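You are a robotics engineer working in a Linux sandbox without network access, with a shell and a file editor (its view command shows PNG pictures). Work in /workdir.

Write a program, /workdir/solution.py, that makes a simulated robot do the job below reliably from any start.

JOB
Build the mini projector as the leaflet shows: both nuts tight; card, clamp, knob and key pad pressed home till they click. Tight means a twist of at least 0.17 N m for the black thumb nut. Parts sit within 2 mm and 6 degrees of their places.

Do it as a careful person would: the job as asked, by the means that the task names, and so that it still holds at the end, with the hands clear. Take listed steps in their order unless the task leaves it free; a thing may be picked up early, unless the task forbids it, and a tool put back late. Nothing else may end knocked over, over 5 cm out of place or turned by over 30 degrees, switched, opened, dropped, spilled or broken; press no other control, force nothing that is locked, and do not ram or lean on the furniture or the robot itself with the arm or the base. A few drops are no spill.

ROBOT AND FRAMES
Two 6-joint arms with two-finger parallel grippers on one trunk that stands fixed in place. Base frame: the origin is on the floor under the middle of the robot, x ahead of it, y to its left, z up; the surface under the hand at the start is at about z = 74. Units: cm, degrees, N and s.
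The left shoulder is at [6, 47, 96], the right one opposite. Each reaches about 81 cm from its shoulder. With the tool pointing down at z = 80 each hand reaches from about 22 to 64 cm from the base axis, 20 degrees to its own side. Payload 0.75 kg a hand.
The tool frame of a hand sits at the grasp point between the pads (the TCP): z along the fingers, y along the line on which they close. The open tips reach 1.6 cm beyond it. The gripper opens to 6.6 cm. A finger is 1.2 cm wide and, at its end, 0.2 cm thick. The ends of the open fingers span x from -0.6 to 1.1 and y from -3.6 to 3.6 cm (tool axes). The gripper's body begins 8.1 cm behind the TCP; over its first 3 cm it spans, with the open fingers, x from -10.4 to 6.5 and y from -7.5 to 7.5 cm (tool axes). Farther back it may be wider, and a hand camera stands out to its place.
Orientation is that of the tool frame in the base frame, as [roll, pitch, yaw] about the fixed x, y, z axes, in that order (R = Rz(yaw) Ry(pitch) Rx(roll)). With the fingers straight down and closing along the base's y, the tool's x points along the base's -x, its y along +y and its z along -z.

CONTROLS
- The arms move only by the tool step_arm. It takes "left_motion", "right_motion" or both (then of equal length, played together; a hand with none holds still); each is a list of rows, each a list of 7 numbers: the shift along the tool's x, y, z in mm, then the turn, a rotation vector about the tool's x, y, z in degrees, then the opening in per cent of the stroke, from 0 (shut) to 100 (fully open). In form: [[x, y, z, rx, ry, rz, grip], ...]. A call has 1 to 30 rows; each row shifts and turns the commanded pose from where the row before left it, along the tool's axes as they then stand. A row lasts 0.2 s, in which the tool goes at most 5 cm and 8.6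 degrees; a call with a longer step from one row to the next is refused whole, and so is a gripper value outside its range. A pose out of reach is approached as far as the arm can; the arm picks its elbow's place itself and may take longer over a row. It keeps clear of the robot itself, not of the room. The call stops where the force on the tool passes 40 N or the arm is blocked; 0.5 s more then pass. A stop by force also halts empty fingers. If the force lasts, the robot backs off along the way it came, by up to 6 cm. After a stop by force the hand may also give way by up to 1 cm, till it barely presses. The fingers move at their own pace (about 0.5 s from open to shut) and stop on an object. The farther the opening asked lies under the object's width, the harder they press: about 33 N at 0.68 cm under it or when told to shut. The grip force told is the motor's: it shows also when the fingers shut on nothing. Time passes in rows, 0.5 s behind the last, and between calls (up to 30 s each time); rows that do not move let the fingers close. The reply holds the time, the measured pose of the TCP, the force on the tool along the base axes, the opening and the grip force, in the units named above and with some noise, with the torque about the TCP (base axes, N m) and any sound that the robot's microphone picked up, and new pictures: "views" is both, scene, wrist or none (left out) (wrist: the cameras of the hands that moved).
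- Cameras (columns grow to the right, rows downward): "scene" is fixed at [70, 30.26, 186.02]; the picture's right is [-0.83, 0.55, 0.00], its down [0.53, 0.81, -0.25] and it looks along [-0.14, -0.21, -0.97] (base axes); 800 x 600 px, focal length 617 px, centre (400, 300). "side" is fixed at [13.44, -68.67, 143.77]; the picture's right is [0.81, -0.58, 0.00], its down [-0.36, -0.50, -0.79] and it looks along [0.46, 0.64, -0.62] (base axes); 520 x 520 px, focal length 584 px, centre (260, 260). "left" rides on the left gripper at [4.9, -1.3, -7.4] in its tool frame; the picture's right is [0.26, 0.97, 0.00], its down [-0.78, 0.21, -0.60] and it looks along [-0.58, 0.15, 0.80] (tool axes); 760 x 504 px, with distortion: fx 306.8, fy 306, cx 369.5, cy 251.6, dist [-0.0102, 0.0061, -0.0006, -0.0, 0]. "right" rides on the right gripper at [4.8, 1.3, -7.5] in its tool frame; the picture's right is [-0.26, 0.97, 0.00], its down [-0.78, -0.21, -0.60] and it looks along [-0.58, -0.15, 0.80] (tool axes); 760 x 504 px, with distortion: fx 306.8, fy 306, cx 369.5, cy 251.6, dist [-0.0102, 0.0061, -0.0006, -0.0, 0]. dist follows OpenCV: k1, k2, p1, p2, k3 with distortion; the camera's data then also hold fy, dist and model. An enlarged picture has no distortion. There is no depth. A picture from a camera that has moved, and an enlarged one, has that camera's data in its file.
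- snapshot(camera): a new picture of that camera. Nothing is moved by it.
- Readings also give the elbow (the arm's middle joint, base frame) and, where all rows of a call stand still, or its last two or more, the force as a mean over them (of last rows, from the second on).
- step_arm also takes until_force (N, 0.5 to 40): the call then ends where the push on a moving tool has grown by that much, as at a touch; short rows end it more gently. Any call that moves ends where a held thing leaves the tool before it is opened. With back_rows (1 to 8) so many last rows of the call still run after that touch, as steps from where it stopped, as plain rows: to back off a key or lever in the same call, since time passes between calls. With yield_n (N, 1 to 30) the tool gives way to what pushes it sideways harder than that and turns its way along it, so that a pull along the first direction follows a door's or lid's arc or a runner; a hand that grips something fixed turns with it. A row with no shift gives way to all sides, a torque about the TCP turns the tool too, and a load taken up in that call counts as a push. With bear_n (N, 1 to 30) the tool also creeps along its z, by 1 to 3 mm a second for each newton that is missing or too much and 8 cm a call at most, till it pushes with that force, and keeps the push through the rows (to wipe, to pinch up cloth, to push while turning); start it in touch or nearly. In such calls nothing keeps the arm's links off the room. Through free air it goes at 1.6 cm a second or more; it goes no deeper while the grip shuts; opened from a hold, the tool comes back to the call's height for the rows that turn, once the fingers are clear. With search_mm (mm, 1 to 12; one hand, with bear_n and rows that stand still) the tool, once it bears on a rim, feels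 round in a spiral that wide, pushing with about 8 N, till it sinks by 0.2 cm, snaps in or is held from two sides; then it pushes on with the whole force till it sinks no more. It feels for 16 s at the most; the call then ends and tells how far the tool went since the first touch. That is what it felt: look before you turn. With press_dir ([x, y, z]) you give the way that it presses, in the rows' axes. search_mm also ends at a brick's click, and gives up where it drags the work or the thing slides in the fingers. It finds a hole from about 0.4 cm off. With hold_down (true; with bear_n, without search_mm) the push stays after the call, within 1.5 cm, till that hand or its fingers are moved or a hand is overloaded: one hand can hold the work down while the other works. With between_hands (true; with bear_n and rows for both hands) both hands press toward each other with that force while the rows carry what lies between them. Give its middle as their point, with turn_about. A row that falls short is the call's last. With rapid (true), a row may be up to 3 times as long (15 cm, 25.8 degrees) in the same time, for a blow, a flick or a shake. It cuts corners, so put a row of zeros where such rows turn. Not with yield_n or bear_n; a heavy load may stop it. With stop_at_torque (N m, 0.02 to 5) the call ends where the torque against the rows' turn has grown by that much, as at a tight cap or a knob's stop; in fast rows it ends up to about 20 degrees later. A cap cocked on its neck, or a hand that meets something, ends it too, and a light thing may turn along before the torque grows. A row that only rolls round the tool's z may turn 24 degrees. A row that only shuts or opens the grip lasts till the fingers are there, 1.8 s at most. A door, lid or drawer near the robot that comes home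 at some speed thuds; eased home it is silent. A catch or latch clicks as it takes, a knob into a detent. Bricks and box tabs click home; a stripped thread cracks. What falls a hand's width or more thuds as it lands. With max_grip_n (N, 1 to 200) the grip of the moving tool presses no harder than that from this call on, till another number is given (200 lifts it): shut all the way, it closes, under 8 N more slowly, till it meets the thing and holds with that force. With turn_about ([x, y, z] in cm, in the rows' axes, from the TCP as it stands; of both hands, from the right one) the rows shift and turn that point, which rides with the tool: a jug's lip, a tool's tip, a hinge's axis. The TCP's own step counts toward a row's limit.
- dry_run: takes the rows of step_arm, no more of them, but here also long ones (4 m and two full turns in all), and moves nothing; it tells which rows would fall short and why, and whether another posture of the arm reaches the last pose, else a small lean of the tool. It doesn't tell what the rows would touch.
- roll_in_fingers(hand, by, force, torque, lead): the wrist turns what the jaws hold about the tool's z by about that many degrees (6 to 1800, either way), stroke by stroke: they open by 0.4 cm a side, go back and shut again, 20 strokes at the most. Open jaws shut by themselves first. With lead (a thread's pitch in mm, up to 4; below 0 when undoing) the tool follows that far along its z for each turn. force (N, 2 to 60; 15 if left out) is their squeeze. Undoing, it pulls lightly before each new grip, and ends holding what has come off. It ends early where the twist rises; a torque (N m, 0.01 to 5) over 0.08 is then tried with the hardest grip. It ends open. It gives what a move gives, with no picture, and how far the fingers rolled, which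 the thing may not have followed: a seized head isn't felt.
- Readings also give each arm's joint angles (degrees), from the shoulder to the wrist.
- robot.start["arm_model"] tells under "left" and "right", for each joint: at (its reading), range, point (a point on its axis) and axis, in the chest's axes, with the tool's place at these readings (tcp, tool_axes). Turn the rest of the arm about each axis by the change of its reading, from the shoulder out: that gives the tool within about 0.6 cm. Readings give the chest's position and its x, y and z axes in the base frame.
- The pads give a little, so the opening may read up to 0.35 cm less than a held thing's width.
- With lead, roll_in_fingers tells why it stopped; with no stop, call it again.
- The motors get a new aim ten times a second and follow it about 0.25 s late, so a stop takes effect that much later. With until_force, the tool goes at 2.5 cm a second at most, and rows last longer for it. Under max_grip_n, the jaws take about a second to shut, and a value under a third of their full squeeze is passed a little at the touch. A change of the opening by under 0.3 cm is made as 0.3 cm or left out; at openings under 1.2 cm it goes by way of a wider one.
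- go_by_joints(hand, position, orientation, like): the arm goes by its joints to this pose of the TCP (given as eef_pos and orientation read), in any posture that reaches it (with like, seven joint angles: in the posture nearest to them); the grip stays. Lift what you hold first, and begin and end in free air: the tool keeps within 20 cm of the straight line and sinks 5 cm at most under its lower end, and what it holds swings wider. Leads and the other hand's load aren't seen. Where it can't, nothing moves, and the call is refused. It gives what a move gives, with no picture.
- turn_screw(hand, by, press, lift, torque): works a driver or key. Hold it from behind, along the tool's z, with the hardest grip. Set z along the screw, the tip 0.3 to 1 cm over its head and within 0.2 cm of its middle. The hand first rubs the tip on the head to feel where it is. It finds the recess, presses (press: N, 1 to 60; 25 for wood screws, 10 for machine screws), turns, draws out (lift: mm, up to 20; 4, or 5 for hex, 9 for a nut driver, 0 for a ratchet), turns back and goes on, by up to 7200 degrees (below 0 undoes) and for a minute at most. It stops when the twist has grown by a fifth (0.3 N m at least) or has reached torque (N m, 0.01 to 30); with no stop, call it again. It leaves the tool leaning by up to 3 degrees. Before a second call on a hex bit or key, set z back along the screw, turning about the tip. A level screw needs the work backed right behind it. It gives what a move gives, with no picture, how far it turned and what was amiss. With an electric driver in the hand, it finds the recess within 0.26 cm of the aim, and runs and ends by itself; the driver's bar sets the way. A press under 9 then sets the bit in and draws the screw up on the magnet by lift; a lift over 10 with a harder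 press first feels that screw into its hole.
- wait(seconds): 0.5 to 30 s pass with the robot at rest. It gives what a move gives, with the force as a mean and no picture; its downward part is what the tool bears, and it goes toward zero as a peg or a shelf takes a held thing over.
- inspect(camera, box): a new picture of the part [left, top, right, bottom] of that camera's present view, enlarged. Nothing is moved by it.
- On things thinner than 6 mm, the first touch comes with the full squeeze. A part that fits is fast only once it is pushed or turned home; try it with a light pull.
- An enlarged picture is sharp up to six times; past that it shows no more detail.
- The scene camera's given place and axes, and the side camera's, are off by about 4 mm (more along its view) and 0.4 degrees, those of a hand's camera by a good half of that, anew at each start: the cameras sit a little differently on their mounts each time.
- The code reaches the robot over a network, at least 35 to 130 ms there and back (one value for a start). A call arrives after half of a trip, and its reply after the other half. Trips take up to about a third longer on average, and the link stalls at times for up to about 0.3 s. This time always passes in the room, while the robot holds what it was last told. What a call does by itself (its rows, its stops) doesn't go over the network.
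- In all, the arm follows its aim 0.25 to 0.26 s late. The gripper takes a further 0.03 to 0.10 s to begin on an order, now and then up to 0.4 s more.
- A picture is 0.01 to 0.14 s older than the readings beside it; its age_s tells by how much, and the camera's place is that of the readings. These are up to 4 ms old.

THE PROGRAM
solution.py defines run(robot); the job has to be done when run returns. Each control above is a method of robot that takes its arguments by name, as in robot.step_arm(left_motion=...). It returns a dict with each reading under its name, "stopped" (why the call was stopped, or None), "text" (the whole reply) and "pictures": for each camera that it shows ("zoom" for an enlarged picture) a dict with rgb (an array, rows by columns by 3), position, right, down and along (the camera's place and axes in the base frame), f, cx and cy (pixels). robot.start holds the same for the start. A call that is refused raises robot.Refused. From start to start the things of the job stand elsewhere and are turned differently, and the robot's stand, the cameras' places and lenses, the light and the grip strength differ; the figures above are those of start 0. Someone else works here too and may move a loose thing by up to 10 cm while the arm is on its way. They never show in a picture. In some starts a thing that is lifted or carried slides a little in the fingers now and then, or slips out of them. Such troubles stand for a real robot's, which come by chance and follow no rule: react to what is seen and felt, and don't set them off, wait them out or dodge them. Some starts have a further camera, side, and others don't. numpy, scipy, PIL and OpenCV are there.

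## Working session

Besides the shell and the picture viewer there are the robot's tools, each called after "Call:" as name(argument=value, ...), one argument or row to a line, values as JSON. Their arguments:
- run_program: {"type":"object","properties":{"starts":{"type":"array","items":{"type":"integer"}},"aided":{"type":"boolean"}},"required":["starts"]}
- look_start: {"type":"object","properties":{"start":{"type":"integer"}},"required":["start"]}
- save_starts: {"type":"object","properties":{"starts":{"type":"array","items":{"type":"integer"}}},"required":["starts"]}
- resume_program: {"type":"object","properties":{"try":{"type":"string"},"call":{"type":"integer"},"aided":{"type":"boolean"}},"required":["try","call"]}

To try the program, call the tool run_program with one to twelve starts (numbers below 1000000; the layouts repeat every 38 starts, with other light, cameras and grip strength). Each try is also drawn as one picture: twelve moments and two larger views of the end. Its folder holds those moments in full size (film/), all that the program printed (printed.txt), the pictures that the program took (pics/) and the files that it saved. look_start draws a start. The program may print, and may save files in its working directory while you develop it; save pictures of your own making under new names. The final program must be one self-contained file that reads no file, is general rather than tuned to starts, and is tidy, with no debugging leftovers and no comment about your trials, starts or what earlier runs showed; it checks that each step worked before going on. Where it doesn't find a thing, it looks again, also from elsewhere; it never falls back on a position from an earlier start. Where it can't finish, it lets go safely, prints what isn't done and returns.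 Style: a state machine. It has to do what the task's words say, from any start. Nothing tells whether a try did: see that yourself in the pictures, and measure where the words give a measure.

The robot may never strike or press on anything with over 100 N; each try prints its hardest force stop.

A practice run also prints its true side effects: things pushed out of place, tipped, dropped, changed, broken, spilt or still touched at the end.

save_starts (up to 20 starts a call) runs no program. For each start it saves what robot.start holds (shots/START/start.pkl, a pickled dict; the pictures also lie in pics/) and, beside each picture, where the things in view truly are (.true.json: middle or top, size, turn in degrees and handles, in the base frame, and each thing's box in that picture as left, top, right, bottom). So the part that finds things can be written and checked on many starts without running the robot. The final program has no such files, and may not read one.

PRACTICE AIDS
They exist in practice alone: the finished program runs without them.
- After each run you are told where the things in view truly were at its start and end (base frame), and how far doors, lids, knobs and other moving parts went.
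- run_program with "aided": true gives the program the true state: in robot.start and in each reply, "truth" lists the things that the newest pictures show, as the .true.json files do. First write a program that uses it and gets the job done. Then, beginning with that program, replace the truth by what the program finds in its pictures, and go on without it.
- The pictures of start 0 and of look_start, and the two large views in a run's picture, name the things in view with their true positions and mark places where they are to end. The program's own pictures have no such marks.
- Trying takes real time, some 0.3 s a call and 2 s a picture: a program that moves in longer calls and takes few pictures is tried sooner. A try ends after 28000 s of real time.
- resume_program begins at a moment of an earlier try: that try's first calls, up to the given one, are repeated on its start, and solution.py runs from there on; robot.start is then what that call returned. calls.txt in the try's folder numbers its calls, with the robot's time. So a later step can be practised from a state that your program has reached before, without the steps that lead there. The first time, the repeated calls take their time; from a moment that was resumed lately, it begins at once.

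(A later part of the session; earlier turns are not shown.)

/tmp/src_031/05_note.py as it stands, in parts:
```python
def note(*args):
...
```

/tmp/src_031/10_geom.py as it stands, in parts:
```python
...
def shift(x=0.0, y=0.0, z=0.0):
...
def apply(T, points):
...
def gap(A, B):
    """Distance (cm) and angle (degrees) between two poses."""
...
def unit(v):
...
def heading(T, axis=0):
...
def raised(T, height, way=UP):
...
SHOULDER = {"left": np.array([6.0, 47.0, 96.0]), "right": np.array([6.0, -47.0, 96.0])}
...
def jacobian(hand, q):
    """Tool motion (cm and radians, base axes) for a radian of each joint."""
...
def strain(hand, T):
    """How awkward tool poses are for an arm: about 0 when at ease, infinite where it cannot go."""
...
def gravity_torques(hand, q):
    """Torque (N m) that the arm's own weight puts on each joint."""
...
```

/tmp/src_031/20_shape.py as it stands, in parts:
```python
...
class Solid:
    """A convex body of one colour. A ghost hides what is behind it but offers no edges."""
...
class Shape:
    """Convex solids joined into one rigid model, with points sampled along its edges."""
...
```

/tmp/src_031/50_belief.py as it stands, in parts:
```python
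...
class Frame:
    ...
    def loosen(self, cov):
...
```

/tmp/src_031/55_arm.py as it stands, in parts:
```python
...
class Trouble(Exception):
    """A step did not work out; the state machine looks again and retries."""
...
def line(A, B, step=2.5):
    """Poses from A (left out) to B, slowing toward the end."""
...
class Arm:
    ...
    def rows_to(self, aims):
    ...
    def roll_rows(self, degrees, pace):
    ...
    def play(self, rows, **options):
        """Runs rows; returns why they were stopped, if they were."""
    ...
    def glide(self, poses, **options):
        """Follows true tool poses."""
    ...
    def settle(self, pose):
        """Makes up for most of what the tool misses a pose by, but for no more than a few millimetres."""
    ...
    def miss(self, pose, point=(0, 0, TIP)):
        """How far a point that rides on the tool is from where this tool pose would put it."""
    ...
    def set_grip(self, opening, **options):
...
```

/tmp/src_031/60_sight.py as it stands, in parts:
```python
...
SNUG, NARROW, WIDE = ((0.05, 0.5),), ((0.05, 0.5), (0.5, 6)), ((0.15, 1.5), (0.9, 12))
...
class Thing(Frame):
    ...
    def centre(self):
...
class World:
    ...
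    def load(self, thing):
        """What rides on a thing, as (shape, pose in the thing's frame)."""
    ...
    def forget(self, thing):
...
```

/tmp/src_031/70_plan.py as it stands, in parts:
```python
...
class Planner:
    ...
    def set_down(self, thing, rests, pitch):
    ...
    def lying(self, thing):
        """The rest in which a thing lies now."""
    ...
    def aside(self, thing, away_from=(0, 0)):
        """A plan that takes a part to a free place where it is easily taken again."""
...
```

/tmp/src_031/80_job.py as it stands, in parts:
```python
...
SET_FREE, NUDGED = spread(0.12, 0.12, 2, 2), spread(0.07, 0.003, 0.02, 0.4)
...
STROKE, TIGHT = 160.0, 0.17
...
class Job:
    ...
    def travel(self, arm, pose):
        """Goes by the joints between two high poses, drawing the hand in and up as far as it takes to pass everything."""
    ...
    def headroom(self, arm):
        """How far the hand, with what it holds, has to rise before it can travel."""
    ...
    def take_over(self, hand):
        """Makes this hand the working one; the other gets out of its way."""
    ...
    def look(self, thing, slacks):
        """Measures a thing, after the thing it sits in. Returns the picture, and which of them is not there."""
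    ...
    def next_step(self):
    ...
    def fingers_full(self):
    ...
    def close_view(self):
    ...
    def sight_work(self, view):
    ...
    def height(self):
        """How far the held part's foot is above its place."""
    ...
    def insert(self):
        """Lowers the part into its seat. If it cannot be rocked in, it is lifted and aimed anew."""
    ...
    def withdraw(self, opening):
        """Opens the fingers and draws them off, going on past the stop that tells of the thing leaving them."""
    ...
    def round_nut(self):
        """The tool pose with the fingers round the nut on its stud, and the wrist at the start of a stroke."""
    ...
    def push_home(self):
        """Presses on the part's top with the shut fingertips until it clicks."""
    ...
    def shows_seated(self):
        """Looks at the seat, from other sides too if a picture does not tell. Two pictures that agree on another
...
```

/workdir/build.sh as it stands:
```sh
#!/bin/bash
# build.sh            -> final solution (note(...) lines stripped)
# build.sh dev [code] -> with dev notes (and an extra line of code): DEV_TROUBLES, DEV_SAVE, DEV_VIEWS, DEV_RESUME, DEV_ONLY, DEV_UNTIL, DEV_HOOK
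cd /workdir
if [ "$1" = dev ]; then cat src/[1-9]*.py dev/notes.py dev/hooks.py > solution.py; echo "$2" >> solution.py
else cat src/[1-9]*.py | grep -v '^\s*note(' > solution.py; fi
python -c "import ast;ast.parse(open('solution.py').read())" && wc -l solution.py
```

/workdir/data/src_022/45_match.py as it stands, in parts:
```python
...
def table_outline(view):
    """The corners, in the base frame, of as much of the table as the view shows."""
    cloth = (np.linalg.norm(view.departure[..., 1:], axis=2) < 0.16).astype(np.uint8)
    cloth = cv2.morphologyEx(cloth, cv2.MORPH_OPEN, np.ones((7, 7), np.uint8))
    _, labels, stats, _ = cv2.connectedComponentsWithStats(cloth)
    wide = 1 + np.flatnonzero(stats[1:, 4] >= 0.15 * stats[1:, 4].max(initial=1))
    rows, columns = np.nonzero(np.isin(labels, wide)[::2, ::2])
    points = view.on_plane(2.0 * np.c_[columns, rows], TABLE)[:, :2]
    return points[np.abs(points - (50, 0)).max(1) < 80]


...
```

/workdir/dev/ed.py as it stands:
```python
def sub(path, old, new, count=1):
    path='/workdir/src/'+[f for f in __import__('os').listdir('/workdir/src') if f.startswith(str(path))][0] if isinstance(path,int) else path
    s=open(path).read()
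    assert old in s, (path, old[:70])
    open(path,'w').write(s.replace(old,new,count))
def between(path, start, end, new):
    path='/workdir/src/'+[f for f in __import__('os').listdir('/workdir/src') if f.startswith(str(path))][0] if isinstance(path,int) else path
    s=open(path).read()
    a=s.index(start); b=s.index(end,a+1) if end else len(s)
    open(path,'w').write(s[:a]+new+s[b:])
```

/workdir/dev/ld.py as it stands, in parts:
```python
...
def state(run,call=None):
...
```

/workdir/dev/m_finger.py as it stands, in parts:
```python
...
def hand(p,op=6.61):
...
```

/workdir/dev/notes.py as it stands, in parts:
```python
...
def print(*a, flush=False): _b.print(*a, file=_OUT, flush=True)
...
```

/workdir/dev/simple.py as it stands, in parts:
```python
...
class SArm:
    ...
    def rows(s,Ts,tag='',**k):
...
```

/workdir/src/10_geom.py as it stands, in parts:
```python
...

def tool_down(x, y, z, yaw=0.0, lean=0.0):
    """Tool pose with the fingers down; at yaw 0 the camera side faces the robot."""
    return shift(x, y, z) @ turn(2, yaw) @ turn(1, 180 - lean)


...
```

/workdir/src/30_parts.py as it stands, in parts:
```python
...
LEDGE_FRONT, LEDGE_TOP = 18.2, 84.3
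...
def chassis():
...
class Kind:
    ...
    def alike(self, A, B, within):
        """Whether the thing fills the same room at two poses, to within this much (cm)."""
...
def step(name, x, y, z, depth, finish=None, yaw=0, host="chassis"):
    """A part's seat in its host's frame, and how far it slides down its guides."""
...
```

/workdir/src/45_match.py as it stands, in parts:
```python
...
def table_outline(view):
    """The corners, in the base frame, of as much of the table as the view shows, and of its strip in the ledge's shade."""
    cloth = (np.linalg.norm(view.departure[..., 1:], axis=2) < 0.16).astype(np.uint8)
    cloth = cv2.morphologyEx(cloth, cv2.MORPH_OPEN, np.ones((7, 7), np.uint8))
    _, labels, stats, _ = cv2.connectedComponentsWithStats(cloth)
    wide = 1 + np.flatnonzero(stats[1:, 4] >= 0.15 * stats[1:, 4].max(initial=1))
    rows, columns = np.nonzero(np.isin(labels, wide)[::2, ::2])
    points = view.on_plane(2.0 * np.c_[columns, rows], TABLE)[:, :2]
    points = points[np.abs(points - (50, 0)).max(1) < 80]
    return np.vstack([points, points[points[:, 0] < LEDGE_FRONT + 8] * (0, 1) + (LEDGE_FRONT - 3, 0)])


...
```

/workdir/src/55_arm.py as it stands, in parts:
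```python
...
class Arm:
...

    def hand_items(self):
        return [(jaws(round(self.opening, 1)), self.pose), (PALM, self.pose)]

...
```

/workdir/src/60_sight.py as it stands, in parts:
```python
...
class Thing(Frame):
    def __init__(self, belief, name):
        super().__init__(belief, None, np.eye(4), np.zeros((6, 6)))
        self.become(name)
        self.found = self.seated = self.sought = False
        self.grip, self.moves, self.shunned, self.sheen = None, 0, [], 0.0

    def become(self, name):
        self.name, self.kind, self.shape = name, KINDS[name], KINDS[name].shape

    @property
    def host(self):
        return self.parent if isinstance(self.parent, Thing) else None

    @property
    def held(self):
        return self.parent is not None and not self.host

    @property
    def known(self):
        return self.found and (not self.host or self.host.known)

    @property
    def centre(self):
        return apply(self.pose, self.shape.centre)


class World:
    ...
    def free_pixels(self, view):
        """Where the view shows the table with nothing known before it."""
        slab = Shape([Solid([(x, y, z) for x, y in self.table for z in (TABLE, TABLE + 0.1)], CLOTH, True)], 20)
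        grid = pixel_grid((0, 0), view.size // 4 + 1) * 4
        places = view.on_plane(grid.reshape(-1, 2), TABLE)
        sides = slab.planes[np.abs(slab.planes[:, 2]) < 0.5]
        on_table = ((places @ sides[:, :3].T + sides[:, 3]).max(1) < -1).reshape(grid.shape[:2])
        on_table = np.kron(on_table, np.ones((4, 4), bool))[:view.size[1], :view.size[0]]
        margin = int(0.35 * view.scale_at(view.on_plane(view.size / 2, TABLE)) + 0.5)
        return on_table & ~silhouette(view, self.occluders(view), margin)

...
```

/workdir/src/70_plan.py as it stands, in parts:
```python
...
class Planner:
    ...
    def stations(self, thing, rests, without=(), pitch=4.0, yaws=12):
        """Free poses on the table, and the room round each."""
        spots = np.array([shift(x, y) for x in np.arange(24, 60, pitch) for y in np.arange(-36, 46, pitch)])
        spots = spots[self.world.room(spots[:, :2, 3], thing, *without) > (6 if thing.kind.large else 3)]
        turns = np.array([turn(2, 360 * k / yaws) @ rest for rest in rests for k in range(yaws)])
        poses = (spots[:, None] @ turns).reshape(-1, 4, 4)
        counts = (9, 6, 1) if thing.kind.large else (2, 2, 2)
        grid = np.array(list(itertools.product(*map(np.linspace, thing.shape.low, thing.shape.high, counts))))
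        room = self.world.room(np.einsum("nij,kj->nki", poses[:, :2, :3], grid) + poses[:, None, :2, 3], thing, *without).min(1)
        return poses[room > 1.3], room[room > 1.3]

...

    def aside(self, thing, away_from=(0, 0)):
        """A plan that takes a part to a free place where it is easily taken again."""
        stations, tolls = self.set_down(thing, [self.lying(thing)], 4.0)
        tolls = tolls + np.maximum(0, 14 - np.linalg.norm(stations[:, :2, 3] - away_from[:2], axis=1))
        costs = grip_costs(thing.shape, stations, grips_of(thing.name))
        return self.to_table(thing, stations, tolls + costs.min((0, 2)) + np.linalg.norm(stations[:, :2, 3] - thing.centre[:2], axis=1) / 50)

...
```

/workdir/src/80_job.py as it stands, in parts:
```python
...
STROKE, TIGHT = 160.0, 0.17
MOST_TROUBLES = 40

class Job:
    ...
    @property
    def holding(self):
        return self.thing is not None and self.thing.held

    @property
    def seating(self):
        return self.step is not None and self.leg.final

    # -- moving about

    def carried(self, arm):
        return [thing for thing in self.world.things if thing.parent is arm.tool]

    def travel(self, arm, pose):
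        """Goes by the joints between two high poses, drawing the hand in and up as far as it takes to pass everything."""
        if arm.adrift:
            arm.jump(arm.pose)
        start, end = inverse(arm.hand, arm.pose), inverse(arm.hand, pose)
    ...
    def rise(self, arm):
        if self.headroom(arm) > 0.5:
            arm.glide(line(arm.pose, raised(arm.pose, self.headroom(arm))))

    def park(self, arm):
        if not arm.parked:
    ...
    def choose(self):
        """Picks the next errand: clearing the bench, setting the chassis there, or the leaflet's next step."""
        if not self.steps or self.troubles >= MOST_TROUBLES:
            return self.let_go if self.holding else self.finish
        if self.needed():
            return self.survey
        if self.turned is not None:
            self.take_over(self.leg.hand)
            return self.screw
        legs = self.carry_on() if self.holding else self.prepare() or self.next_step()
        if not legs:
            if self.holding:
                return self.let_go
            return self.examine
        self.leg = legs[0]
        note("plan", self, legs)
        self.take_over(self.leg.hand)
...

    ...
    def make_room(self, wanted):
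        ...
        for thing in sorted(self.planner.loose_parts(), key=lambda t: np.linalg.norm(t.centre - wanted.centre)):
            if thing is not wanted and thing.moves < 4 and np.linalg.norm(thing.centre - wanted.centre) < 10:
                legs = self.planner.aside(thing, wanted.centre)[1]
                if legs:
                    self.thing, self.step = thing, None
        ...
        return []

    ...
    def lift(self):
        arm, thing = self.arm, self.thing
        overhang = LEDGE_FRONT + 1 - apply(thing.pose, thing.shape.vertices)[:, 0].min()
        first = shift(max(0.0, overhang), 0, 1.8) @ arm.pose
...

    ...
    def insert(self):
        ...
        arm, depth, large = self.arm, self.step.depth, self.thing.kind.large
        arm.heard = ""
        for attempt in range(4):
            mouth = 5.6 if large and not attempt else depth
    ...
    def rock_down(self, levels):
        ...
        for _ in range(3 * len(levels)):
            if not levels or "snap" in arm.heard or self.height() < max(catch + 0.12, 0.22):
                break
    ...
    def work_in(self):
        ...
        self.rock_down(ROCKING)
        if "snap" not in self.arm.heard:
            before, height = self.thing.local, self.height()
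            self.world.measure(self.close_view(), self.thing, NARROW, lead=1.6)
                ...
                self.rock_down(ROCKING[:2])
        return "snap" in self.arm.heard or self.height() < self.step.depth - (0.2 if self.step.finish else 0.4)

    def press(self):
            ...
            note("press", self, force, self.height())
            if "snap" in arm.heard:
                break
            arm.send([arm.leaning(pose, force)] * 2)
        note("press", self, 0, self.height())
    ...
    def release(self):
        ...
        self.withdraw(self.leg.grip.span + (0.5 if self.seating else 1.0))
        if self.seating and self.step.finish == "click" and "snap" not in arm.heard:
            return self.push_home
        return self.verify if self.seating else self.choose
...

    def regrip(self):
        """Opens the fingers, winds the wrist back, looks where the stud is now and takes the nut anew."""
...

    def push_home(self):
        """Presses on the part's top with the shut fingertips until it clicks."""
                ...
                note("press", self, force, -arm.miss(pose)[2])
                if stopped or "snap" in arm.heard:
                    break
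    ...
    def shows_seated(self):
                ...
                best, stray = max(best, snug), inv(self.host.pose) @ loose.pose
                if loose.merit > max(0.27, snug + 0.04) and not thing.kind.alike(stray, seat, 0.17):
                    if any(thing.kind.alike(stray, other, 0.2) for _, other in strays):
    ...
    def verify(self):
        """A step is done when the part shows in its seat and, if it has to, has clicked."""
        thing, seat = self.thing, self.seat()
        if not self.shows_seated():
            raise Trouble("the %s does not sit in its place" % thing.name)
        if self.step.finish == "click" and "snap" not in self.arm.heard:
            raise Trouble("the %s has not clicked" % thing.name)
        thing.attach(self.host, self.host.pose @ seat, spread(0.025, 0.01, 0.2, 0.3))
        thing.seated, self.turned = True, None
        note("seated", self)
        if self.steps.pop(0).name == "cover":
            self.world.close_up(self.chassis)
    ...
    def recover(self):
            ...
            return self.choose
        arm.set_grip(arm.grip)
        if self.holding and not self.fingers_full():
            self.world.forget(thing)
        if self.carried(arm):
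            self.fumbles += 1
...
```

```bash
cd /workdir/dev; export OMP_NUM_THREADS=1; python3 - <<'E'
from ed import *
# B: plain table hull, extended only for the search
sub(45,'''as much of the table as the view shows, and of its strip in the ledge's shade."""''','''as much of the table as the view shows."""''')
sub(45,'''    points = points[np.abs(points - (50, 0)).max(1) < 80]
    return np.vstack([points, points[points[:, 0] < LEDGE_FRONT + 8] * (0, 1) + (LEDGE_FRONT - 3, 0)])
''','''    return points[np.abs(points - (50, 0)).max(1) < 80]
''')
sub(60,'''        """Where the view shows the table with nothing known before it."""
        slab = Shape([Solid([(x, y, z) for x, y in self.table for z''','''        """Where the view shows the table, or its strip in the ledge's shade, with nothing known before it."""
        corners = np.vstack([self.table, self.table[self.table[:, 0] < LEDGE_FRONT + 3.5] - (3.5, 0)])
        slab = Shape([Solid([(x, y, z) for x, y in corners for z''')
# C: heavy chassis, rising at stretch
sub(10,'''def tool_down(''','''def drawn_in(hand, T, distance):
    """A pose moved level toward the hand's shoulder."""
    return shift(*distance * unit((SHOULDER[hand] - T[:3, 3])[:2])) @ T


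def tool_down(''')
sub(80,'''        if self.headroom(arm) > 0.5:
            arm.glide(line(arm.pose, raised(arm.pose, self.headroom(arm))))
''','''        if self.headroom(arm) > 0.5:
            tops = [drawn_in(arm.hand, raised(arm.pose, self.headroom(arm)), distance) for distance in range(9)]
            arm.glide(line(arm.pose, next((top for top in tops if np.isfinite(strain(arm.hand, top))), tops[0])))
''')
sub(80,'''        arm, thing = self.arm, self.thing
        overhang =''','''        """Lifts the part, clear of the ledge. Where the chassis is too far out for the shoulder, it is first slid in."""
        arm, thing = self.arm, self.thing
        excess = arm.shoulder_torque(CHASSIS_WEIGHT) - SHOULDER_LIMIT
        if thing is self.chassis and excess > 0:
            arm.glide(line(arm.pose, drawn_in(arm.hand, raised(arm.pose, 0.3), 1.0 + 5 * excess), 0.6))
        overhang =''')
sub(80,'''MOST_TROUBLES = 40''','''CHASSIS_WEIGHT, SHOULDER_LIMIT = 6.0, 16.2
MOST_TROUBLES = 40''')
sub(55,'''    def hand_items(self):''','''    def shoulder_torque(self, weight):
        """What the shoulder has to bear (N m) with this weight (N) in the hand."""
        return gravity_torques(self.hand, self.joints.read)[1] - weight * jacobian(self.hand, self.joints.read)[2, 1] / 100

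    def hand_items(self):''')
# A: a click settles it
sub(80,'''    # -- moving about
''','''    @property
    def clicked(self):
        return self.seating and self.step.finish == "click" and "snap" in self.arm.heard

    # -- moving about
''')
sub(80,'''        arm.heard = ""
        for attempt''','''        for attempt''')
sub(80,'''        self.take_over(self.leg.hand)
        return self.carry if''','''        self.take_over(self.leg.hand)
        self.arm.heard = ""
        return self.carry if''')
sub(80,'''if not levels or "snap" in arm.heard or''','''if not levels or self.clicked or''')
sub(80,'''        if "snap" not in self.arm.heard:
            before''','''        if not self.clicked:
            before''')
sub(80,'''        return "snap" in self.arm.heard or self.height()''','''        return self.clicked or self.height()''')
sub(80,'''            if "snap" in arm.heard:
                break
            arm.send''','''            if self.clicked:
                break
            arm.send''')
sub(80,'''self.step.finish == "click" and "snap" not in arm.heard:
            return self.push_home''','''self.step.finish == "click" and not self.clicked:
            return self.push_home''')
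sub(80,'''if stopped or "snap" in arm.heard:''','''if stopped or self.clicked:''')
sub(80,'''            if "snap" in arm.heard:
                break
        return self.verify''','''            if self.clicked:
                break
        return self.verify''')
sub(80,'''        """A step is done when the part shows in its seat and, if it has to, has clicked."""
        thing, seat = self.thing, self.seat()
        if not self.shows_seated():
            raise Trouble("the %s does not sit in its place" % thing.name)
        if self.step.finish == "click" and "snap" not in self.arm.heard:
''','''        """A step is done when the part has clicked or, if it has no catch, shows in its seat."""
        thing, seat = self.thing, self.seat()
        if not self.clicked and not self.shows_seated():
            raise Trouble("the %s does not sit in its place" % thing.name)
        if self.step.finish == "click" and not self.clicked:
''')
sub(80,'''        thing.seated, self.turned = True, None
        note("seated", self)
''','''        thing.seated, self.turned, self.arm.heard = True, None, ""
        note("seated", self)
''')
sub(80,'''                if loose.merit > max(0.27, snug + 0.04) and not thing.kind.alike(stray, seat, 0.17):''','''                sunk = apply(stray, thing.shape.centre)[2] < apply(seat, thing.shape.centre)[2] - 0.12
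                if loose.merit > max(0.27, snug + 0.04) and not sunk and not thing.kind.alike(stray, seat, 0.17):''')
sub(80,'''        arm.set_grip(arm.grip)
        if self.holding and not''','''        arm.set_grip(arm.grip)
        if self.clicked:
            return self.release
        if self.holding and not''')
# E: more stations for large things, more room round them
sub(70,'''        spots = np.array([shift(x, y) for x in np.arange(24, 60, pitch) for y in np.arange(-36, 46, pitch)])
''','''        far = 12 * (thing.name == "cover")
        spots = np.array([shift(x, y) for x in np.arange(24, 60 + far, pitch) for y in np.arange(-36 - far, 46 + far, pitch)])
''')
sub(70,'''    def aside(self, thing, away_from=(0, 0)):
        """A plan that takes a part to a free place where it is easily taken again."""
        stations, tolls = self.set_down(thing, [self.lying(thing)], 4.0)
        tolls = tolls + np.maximum(0, 14 - np.linalg.norm(stations[:, :2, 3] - away_from[:2], axis=1))
''','''    def aside(self, thing, away_from=None):
        """A plan that takes a part to a free place where it is easily taken again."""
        stations, tolls = self.set_down(thing, [self.lying(thing)], 4.0)
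        if away_from:
            distances = np.linalg.norm(stations[:, :2, 3] - away_from.centre[:2], axis=1)
            tolls = tolls + np.maximum(0, 10 + 1.5 * away_from.shape.radius - distances)
''')
sub(80,'''np.linalg.norm(thing.centre - wanted.centre) < 10:
                legs = self.planner.aside(thing, wanted.centre)[1]''','''np.linalg.norm(thing.centre - wanted.centre) < 7 + 1.5 * wanted.shape.radius:
                legs = self.planner.aside(thing, wanted)[1]''')
E
cat > /tmp/t18.py <<'E'
import sys; sys.path.insert(0,'/workdir/dev')
from ld import *
import time
j=state('031_start18'); t=time.time()
legs=j.next_step(); print(time.time()-t); note('plan',j,legs) if legs else print('none')
for t in j.world.things:
    if not t.parent: print(t.name,t.known,t.centre.round(0),round(heading(t.pose)))
print(j.world.table.round(0).tolist())
E
python3 /tmp/t18.py
```

```text
state 464
0.20605826377868652
   plan cover right w1.3~ lean25->(68,-36)25
leaflet True [82.  7. 86.] 4
cover True [ 69. -30.  77.] 52
chassis True [41.  6. 78.] -121
rack True [56. 32. 75.] -89
stand True [46. 26. 75.] 101
cradle True [ 46. -11.  75.] 90
nut True [ 42. -24.  75.] -6
keypad True [ 54. -29.  75.] 102
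knob True [ 55. -14.  75.] 18
nut True [ 54. -39.  75.] 0
[[98.0, 56.0], [98.0, 58.0], [96.0, 59.0], [81.0, 68.0], [78.0, 70.0], [50.0, 70.0], [36.0, 70.0], [34.0, 70.0], [31.0, 70.0], [29.0, 70.0], [29.0, 70.0], [29.0, 69.0], [28.0, 68.0], [28.0, 67.0], [28.0, -9.0], [28.0, -35.0], [31.0, -37.0], [39.0, -42.0], [46.0, -47.0], [48.0, -48.0], [51.0, -50.0], [52.0, -50.0], [52.0, -50.0], [55.0, -50.0], [64.0, -50.0], [69.0, -50.0], [93.0, -50.0], [95.0, -48.0], [96.0, -47.0], [97.0, -46.0], [97.0, -46.0], [97.0, -44.0], [97.0, -41.0], [97.0, -38.0]]
```

```bash
cd /workdir/dev; export OMP_NUM_THREADS=1; python3 - <<'E'
from ed import *
sub(80,"return self.step is not None and self.leg.final","return bool(self.step and self.leg and self.leg.final)")
between(80,"    def regrip(self):","    def push_home(self):",'''    def return_to_nut(self):
        """Comes back from above, once the nut shows on its stud."""
        arm, thing = self.arm, self.thing
        self.travel(arm, raised(self.round_nut(), 7))
        gone = self.look(thing, WIDE)[1]
        if gone:
            self.world.forget(gone)
        if gone is thing or not gone and np.linalg.norm((thing.local - self.step.seat)[:2, 3]) > 0.35:
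            self.turned = None
        if gone or self.turned is None:
            raise Trouble("the nut does not show on its stud")
        arm.glide(line(arm.pose, self.round_nut(), 1.0))

    def regrip(self):
        """Opens the fingers, winds the wrist back, looks where the stud is now and takes the nut anew."""
        arm = self.arm
        arm.set_grip(3.8)
        if arm.miss(self.round_nut())[2] < -2:
            self.return_to_nut()
        else:
            arm.play(arm.roll_rows(-STROKE - arm.roll, 24))
        before = self.round_nut()
        self.chassis.loosen(NUDGED * 9)
        self.sight_work(self.close_view())
        pose = self.round_nut()
        if gap(before, pose)[0] > 0.8:
            return False
        arm.glide([pose] * 2)
        for _ in range(3):
            if np.linalg.norm(arm.miss(pose)) > 0.13:
                arm.settle(pose)
        arm.set_grip(0)
        return self.leg.grip.width - 0.45 < arm.opening < self.leg.grip.width + 0.25

    def screw(self):
        """Runs the nut down stroke by stroke till the twist stops the wrist, then makes sure of that twist."""
        arm, limit = self.arm, TIGHT + 0.05
        for _ in range(14):
            if not self.regrip():
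                break
            stopped = arm.play(arm.roll_rows(2 * STROKE, 24 if self.turned < 1400 else 9), stop_at_torque=limit)
            self.turned += arm.roll + STROKE
            note("stroke", self, self.turned, stopped)
            if not self.fingers_full() or stopped and "torque" not in stopped:
                break
            for _ in range(4 if stopped else 0):
                arm.play(arm.roll_rows(2.5, 1.25) + arm.rows_to([arm.aim] * 2))
                note("stroke", self, self.turned, "")
                if arm.twist > limit + 0.03:
                    self.withdraw(3.8)
                    return self.verify
            if stopped and self.turned > 1800:
                limit = max(TIGHT, limit - 0.02)
        self.world.forget(self.chassis)
        self.withdraw(3.8)
        raise Trouble("the nut is not tight yet")

''')
E
cd ..; grep -h "torque" runs/031_start12/log.txt | head -2; for f in runs/03*/log.txt; do awk -v f=$f '/^[A-Z_]+ t=/{s=$1} /plan /{p=$2} /left the tool/&&/TEXT/{print f,s,p,$2}' $f; done; grep -h "slid\|slip" runs/03*/printed.txt | head
```

```text
   TEXT c565 stopped in row 30 (left hand): the torque grew by the amount asked; the commanded pose is now the measured one
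   stroke 2169.94 twist -0.14 z 81.83 q6 -95 open 2.05 f 33.3 F[-1 2 1] [0.46 0.48 1.81]  the torque grew by the amount asked; th
runs/030_start0/log.txt CARRY cover c483
runs/030_start0/log.txt RELEASE keypad c746
runs/030_start3/log.txt SCREW nut c498
runs/031_start1/log.txt CARRY knob c792
runs/031_start10/log.txt LIFT chassis c84
runs/031_start12/log.txt RELEASE keypad c734
runs/031_start14/log.txt CARRY nut c572
runs/031_start14/log.txt SWEEP knob c876
runs/031_start20/log.txt SURVEY knob c731
runs/031_start5/log.txt CARRY card c125
runs/031_start5/log.txt SCREW nut c647
runs/031_start6/log.txt RELEASE keypad c729
runs/031_start6/log.txt SWEEP knob c805
```

```bash
cd /workdir; grep -n "c498" -B8 -A14 runs/030_start3/log.txt | cut -c1-170; echo; grep -n "TEXT c647" -B6 -A8 runs/031_start5/log.txt | cut -c1-170
```

```text
515-   see #170 projector 0.75 d=[-0.3 -1.3 -0.2] [-0.1 0.1 0.6] 
516-   stroke 1276.08 twist 0.05 z 82.16 q6 159 open 2.08 f 33.2 F[-1 -0 0] [0.24 0.17 2.07] 
517-   see #171 projector 0.74 d=[-1.7 -1.0 -0.4] [-0.1 0.2 0.1] 
518-   stroke 1595.11 twist 0.05 z 82.17 q6 159 open 2.05 f 33.1 F[-0 1 0] [0.23 0.28 2.08] 
519-   see #172 projector 0.74 d=[-2.3 -1.5 -0.7] [-0.0 0.3 -0.5] 
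520-   servo [-0.8 1.4 -0.4] [-0.2 0.8 -0.4]
521-   stroke 1914.03 twist 0.00 z 82.23 q6 159 open 2.05 f 32.7 F[1 -0 -0] [0.32 0.16 2.14] 
522-   see #173 projector 0.73 d=[-1.7 -1.4 -0.4] [0.0 0.2 0.0] 
523:   TEXT c498 stopped in row 6 (right hand): the held thing left the tool; the commanded pose is now the measured one
524-   servo [-0.7 1.5 0.2] [1.1 -0.7 -0.7] [-1.0 -0.9 -0.9]
525-   stroke 2226.31 twist 0.03 z 82.37 q6 152 open 0.00 f 22.7 F[-0 1 0] [-0.15 0.20 2.29]  the held thing left the tool; the comma
526-   TRUTH c501 projector chassis [33.2 5.7 77.5] -> [34.6 8.3 77.5] tilt 0 yaw -169.0
527-   TRUTH c501 finned lamp block [41.2 5.2 77.0] -> [42.6 7.3 77.0] tilt 0 yaw -169.0
528-   TRUTH c501 reflector funnel [38.4 4.5 77.0] -> [39.7 6.8 77.0] tilt 0 yaw -169.0
529-   TRUTH c501 grooved lens plate [36.4 4.3 77.0] -> [37.4 6.4 77.0] tilt 0 yaw -169.0
530-   TRUTH c501 orange heat filter [34.7 3.6 77.0] -> [36.0 6.1 77.0] tilt 0 yaw -169.0
531-   TRUTH c501 blue picture panel [33.3 3.3 77.0] -> [34.6 5.8 77.0] tilt 0 yaw -169.0
532-   TRUTH c501 grooved lens plate [32.1 3.1 77.0] -> [33.3 5.5 77.0] tilt 0 yaw -169.0
533-   TRUTH c501 green framed mirror [28.1 2.0 77.0] -> [29.4 4.8 77.0] tilt 0 yaw -124.0
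534-   TRUTH c501 cooling fan [38.8 10.5 76.8] -> [40.4 12.7 76.8] tilt 0 yaw 11.0
535-   TRUTH c501 green main board [35.2 9.8 76.3] -> [36.8 12.2 76.3] tilt 0 yaw -169.0
536-   TRUTH c501 speaker [31.1 8.8 75.9] -> [32.6 11.4 75.9] tilt 0 yaw 11.0
537-   TRUTH c501 projector lens [26.5 9.0 77.4] -> [28.0 11.7 77.4] tilt 0 yaw -169.0

631-   see #196 projector 0.78 d=[0.3 -2.3 0.0] [-0.1 0.0 0.9] 
632-   servo [1.9 1.0 0.4] [-0.9 -0.9 0.2] [1.8 0.6 0.2]
633-   stroke 1597.49 twist -0.01 z 82.19 q6 160 open 2.07 f 32.9 F[-0 1 0] [0.26 0.35 2.10] 
634-   see #197 projector 0.79 d=[-2.4 0.2 0.1] [0.0 0.0 0.2] 
635-   stroke 1916.66 twist 0.04 z 82.28 q6 159 open 2.02 f 32.5 F[-0 2 -0] [0.14 0.02 2.20] 
636-   see #198 projector 0.80 d=[0.4 -1.2 -0.0] [-0.1 0.0 0.4] 
637:   TEXT c647 stopped in row 6 (right hand): the held thing left the tool; the commanded pose is now the measured one
638-   servo [-1.2 -1.5 -1.2] [1.7 0.1 -0.5] [-0.3 1.0 -0.5]
639-   stroke 2236.32 twist -0.01 z 82.35 q6 160 open 0.00 f 24.2 F[0 1 0] [-0.17 0.04 2.26]  the held thing left the tool; the comma
640-   TRUTH c650 projector chassis [33.7 2.2 77.5] -> [35.8 4.7 77.5] tilt 0 yaw 2.0
641-   TRUTH c650 finned lamp block [25.8 4.0 77.0] -> [28.0 6.8 77.0] tilt 0 yaw 2.0
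642-   TRUTH c650 reflector funnel [28.7 4.2 77.0] -> [30.9 6.9 77.0] tilt 0 yaw 2.0
643-   TRUTH c650 grooved lens plate [35.3 4.9 77.0] -> [33.3 7.0 77.0] tilt 0 yaw 2.0
644-   TRUTH c650 orange heat filter [32.5 4.5 77.0] -> [34.7 7.0 77.0] tilt 1 yaw 2.0
645-   TRUTH c650 blue picture panel [33.9 4.7 77.0] -> [36.0 7.1 77.0] tilt 0 yaw 2.0
```

```bash
cd /workdir; python3 - <<'E'
import pickle,numpy as np
for run,c0 in (('030_start3',498),('031_start5',647)):
    L=pickle.load(open('runs/%s/log.pkl'%run,'rb'))
    for c,n,k,r in L:
        if c0-9<=c<=c0+3:
            h='right'; rows=k.get(h+'_motion',[])
            print(c,len(rows),np.round(np.sum(rows,0)[:6],0).tolist() if len(rows) else '',rows and round(rows[-1][6]),r[h+'_eef_pos'],r[h+'_joint angles'],r[h+'_contact_force'],r[h+'_wrist_torque'][2],r[h+'_opening'],r['clock'],(r['stopped'] or '')[:50])
    print()
E
```

```text
489 2 [0.0, 0.0, 0.0, 0.0, 0.0, 0.0] 58 [26.31, -1.35, 82.19] [66.2, 39.0, 0.0, 77.5, -0.3, 64.6, 159.4] [0.7, 1.9, -0.7] 0.01 3.84 706.6 
490 14 [0.0, 0.0, 0.0, 0.0, 0.0, -320.0] 58 [26.27, -1.3, 82.25] [66.2, 39.0, 0.0, 77.5, -0.3, 64.6, -159.5] [0.7, 0.7, -0.6] -0.03 3.84 710.0 
492 2 [0.0, 2.0, 0.0, -0.0, 0.0, -0.0] 58 [26.43, -1.34, 82.11] [66.2, 38.7, 0.0, 78.3, -0.8, 63.3, -159.8] [1.4, 1.9, -1.3] -0.03 3.84 711.1 
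493 2 [-0.0, -2.0, 8.0, -0.0, -1.0, -0.0] 58 [26.39, -1.39, 82.13] [66.2, 38.8, 0.0, 78.0, -0.8, 63.9, -159.8] [-1.0, -2.8, 0.3] -0.01 3.84 712.1 
494 2 [1.0, -1.0, -0.0, 0.0, 0.0, -0.0] 58 [26.23, -1.16, 82.22] [66.3, 39.3, 0.0, 77.0, -0.3, 64.8, -160.1] [-0.3, -2.8, 0.3] -0.05 3.84 713.1 
495 2 [-0.0, 2.0, -8.0, 0.0, 1.0, -0.0] 58 [26.42, -1.16, 82.23] [66.3, 38.8, 0.0, 77.9, -0.8, 63.5, -160.1] [1.5, 3.0, -0.8] 0.0 3.84 714.1 
496 2 [0.0, 0.0, 0.0, 0.0, 0.0, 0.0] 0 [26.4, -1.19, 82.2] [66.3, 38.8, 0.0, 78.0, -0.8, 63.4, -160.3] [1.4, 2.5, 0.3] -0.04 2.08 715.2 
497 30 [0.0, 0.0, 0.0, 0.0, 0.0, 267.0] 0 [26.34, -1.28, 82.16] [66.3, 38.6, 0.0, 78.3, -0.8, 63.4, 105.5] [1.7, 1.7, 0.0] 0.25 2.01 722.2 
498 6 [0.0, 0.0, 0.0, 0.0, 0.0, 53.0] 0 [26.2, -1.04, 82.29] [66.5, 38.6, 0.0, 78.1, -0.7, 63.2, 152.2] [-0.4, 1.3, 0.2] 0.03 0.0 724.5 stopped in row 6 (right hand): the held thing left
499 2 [0.0, 0.0, 0.0, 0.0, 0.0, 0.0] 58 [26.1, -0.99, 82.28] [66.6, 38.6, 0.0, 78.1, -0.6, 63.2, 152.2] [0.2, 0.4, 0.0] 0.0 3.81 725.7 
500 14 [0.0, 0.0, 0.0, 0.0, 0.0, -312.0] 58 [26.34, -1.26, 82.24] [66.4, 38.5, 0.0, 78.3, -1.0, 63.3, -159.5] [-1.3, -2.1, -0.6] -0.04 3.81 729.0 

638 2 [0.0, 0.0, 0.0, 0.0, 0.0, 0.0] 58 [25.51, -3.35, 82.28] [65.5, 34.2, 0.0, 86.4, 1.1, 58.9, 159.3] [0.0, 0.4, -0.5] 0.0 3.84 986.5 
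639 14 [0.0, 0.0, 0.0, 0.0, 0.0, -319.0] 58 [25.52, -3.42, 82.33] [65.5, 34.1, 0.0, 86.3, 1.1, 59.1, -158.9] [0.4, -0.3, -1.2] -0.01 3.84 989.9 
641 2 [-1.0, 2.0, 0.0, -0.0, -0.0, -0.0] 58 [25.54, -3.36, 82.34] [65.5, 34.1, 0.0, 86.3, 1.2, 59.0, -160.3] [0.4, 0.4, -0.4] -0.01 3.84 991.0 
642 2 [0.0, 0.0, 1.0, -0.0, 0.0, -0.0] 58 [25.69, -3.25, 82.33] [65.5, 34.1, 0.0, 86.4, 0.8, 58.3, -160.4] [1.2, 3.6, -0.7] 0.01 3.84 992.1 
643 2 [-2.0, -0.0, 0.0, 0.0, -1.0, 0.0] 58 [25.43, -3.4, 82.26] [65.5, 34.1, 0.0, 86.6, 1.5, 58.8, -160.6] [1.2, 2.2, -0.4] -0.04 3.84 993.1 
644 2 [2.0, 1.0, -0.0, -0.0, 1.0, 1.0] 58 [25.61, -3.48, 82.25] [65.5, 34.1, 0.0, 86.6, 0.8, 58.8, -159.9] [0.4, 1.1, -0.4] 0.01 3.84 994.1 
645 2 [0.0, 0.0, 0.0, 0.0, 0.0, 0.0] 0 [25.6, -3.47, 82.25] [65.6, 34.0, 0.0, 86.6, 0.5, 58.8, -159.4] [0.9, 0.6, -0.2] 0.06 2.07 995.3 
646 30 [0.0, 0.0, 0.0, 0.0, 0.0, 267.0] 0 [25.69, -3.53, 82.24] [65.5, 34.0, 0.0, 86.7, 0.5, 58.6, 106.5] [1.4, 1.3, -0.4] 0.25 2.02 1002.3 
647 6 [0.0, 0.0, 0.0, 0.0, 0.0, 53.0] 0 [25.62, -3.17, 82.32] [65.7, 33.9, 0.0, 86.6, 0.7, 58.1, 159.6] [0.1, 0.6, 0.2] -0.01 0.0 1004.8 stopped in row 6 (right hand): the held thing left
648 2 [0.0, 0.0, 0.0, 0.0, 0.0, 0.0] 58 [25.55, -3.26, 82.33] [65.7, 33.9, 0.0, 86.6, 0.7, 58.3, 159.3] [0.5, -0.4, -0.2] 0.0 3.81 1006.0 
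649 14 [0.0, 0.0, 0.0, 0.0, 0.0, -319.0] 58 [25.61, -3.35, 82.35] [65.6, 33.8, 0.0, 86.8, 0.6, 58.2, -159.4] [-0.6, -0.8, -0.2] -0.01 3.81 1009.4 
```

```bash
cd /workdir/dev; python3 - <<'E'
from ed import *
sub(80,"24 if self.turned < 1400 else 9)","24 if self.turned < 1400 else 11)")
sub(80,"for _ in range(4 if stopped else 0):","for _ in range(4 if stopped or arm.twist > TIGHT else 0):")
E
cd ..; for s in 1 6 10 12 14 17 20 25; do echo -n "$s: "; grep "stroke" runs/031_start$s/log.txt | awk '{if($2>1950) printf "%d/%s ", $2,$4; else if (p>1950) printf "| "; p=$2}'; echo; done
```

```text
1: 2173/-0.19 2173/0.17 2173/0.23 2173/0.26 | 2234/0.33 2244/-0.15 2244/0.24 2244/0.32 
6: 2173/-0.18 2173/0.25 2173/0.17 2173/0.21 2173/0.18 2183/-0.28 2183/0.17 2183/0.24 | 2180/-0.16 2180/0.24 2180/0.23 2180/0.30 
10: 2163/-0.22 2163/0.21 2163/0.25 2163/0.19 2163/0.11 2168/-0.20 2168/0.23 | 2179/-0.24 2179/0.28 
12: 2169/-0.14 2169/0.30 | 2161/-0.20 2161/0.22 2161/0.23 2161/0.21 2161/0.16 2164/-0.24 2164/0.25 
14: 2232/0.23 2239/-0.15 2239/0.27 | 2160/-0.20 2160/0.23 2160/0.30 
17: 2234/0.07 2242/-0.21 2242/0.23 2242/0.30 | 2170/-0.18 2170/0.24 2170/0.24 2170/0.14 2170/0.22 2179/-0.27 2179/0.27 
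20: 2232/0.37 2247/-0.27 2247/0.25 | 2232/-0.16 2232/0.27 
25: 2234/0.04 2249/-0.15 2249/0.24 2249/0.28 | 2233/0.34 2249/-0.15 2249/0.27 
```

```bash
cd /workdir; ./build.sh dev "DEV_TROUBLES=10; DEV_SAVE=1; DEV_VIEWS=1"; python3 -c "import ast;ast.parse(open('solution.py').read())"; rm -rf /tmp/src_032; cp -r src /tmp/src_032; df -h /workdir | tail -1
```

```text
2593 solution.py
/dev/vda        252G  9.5G   72G  12% /
```

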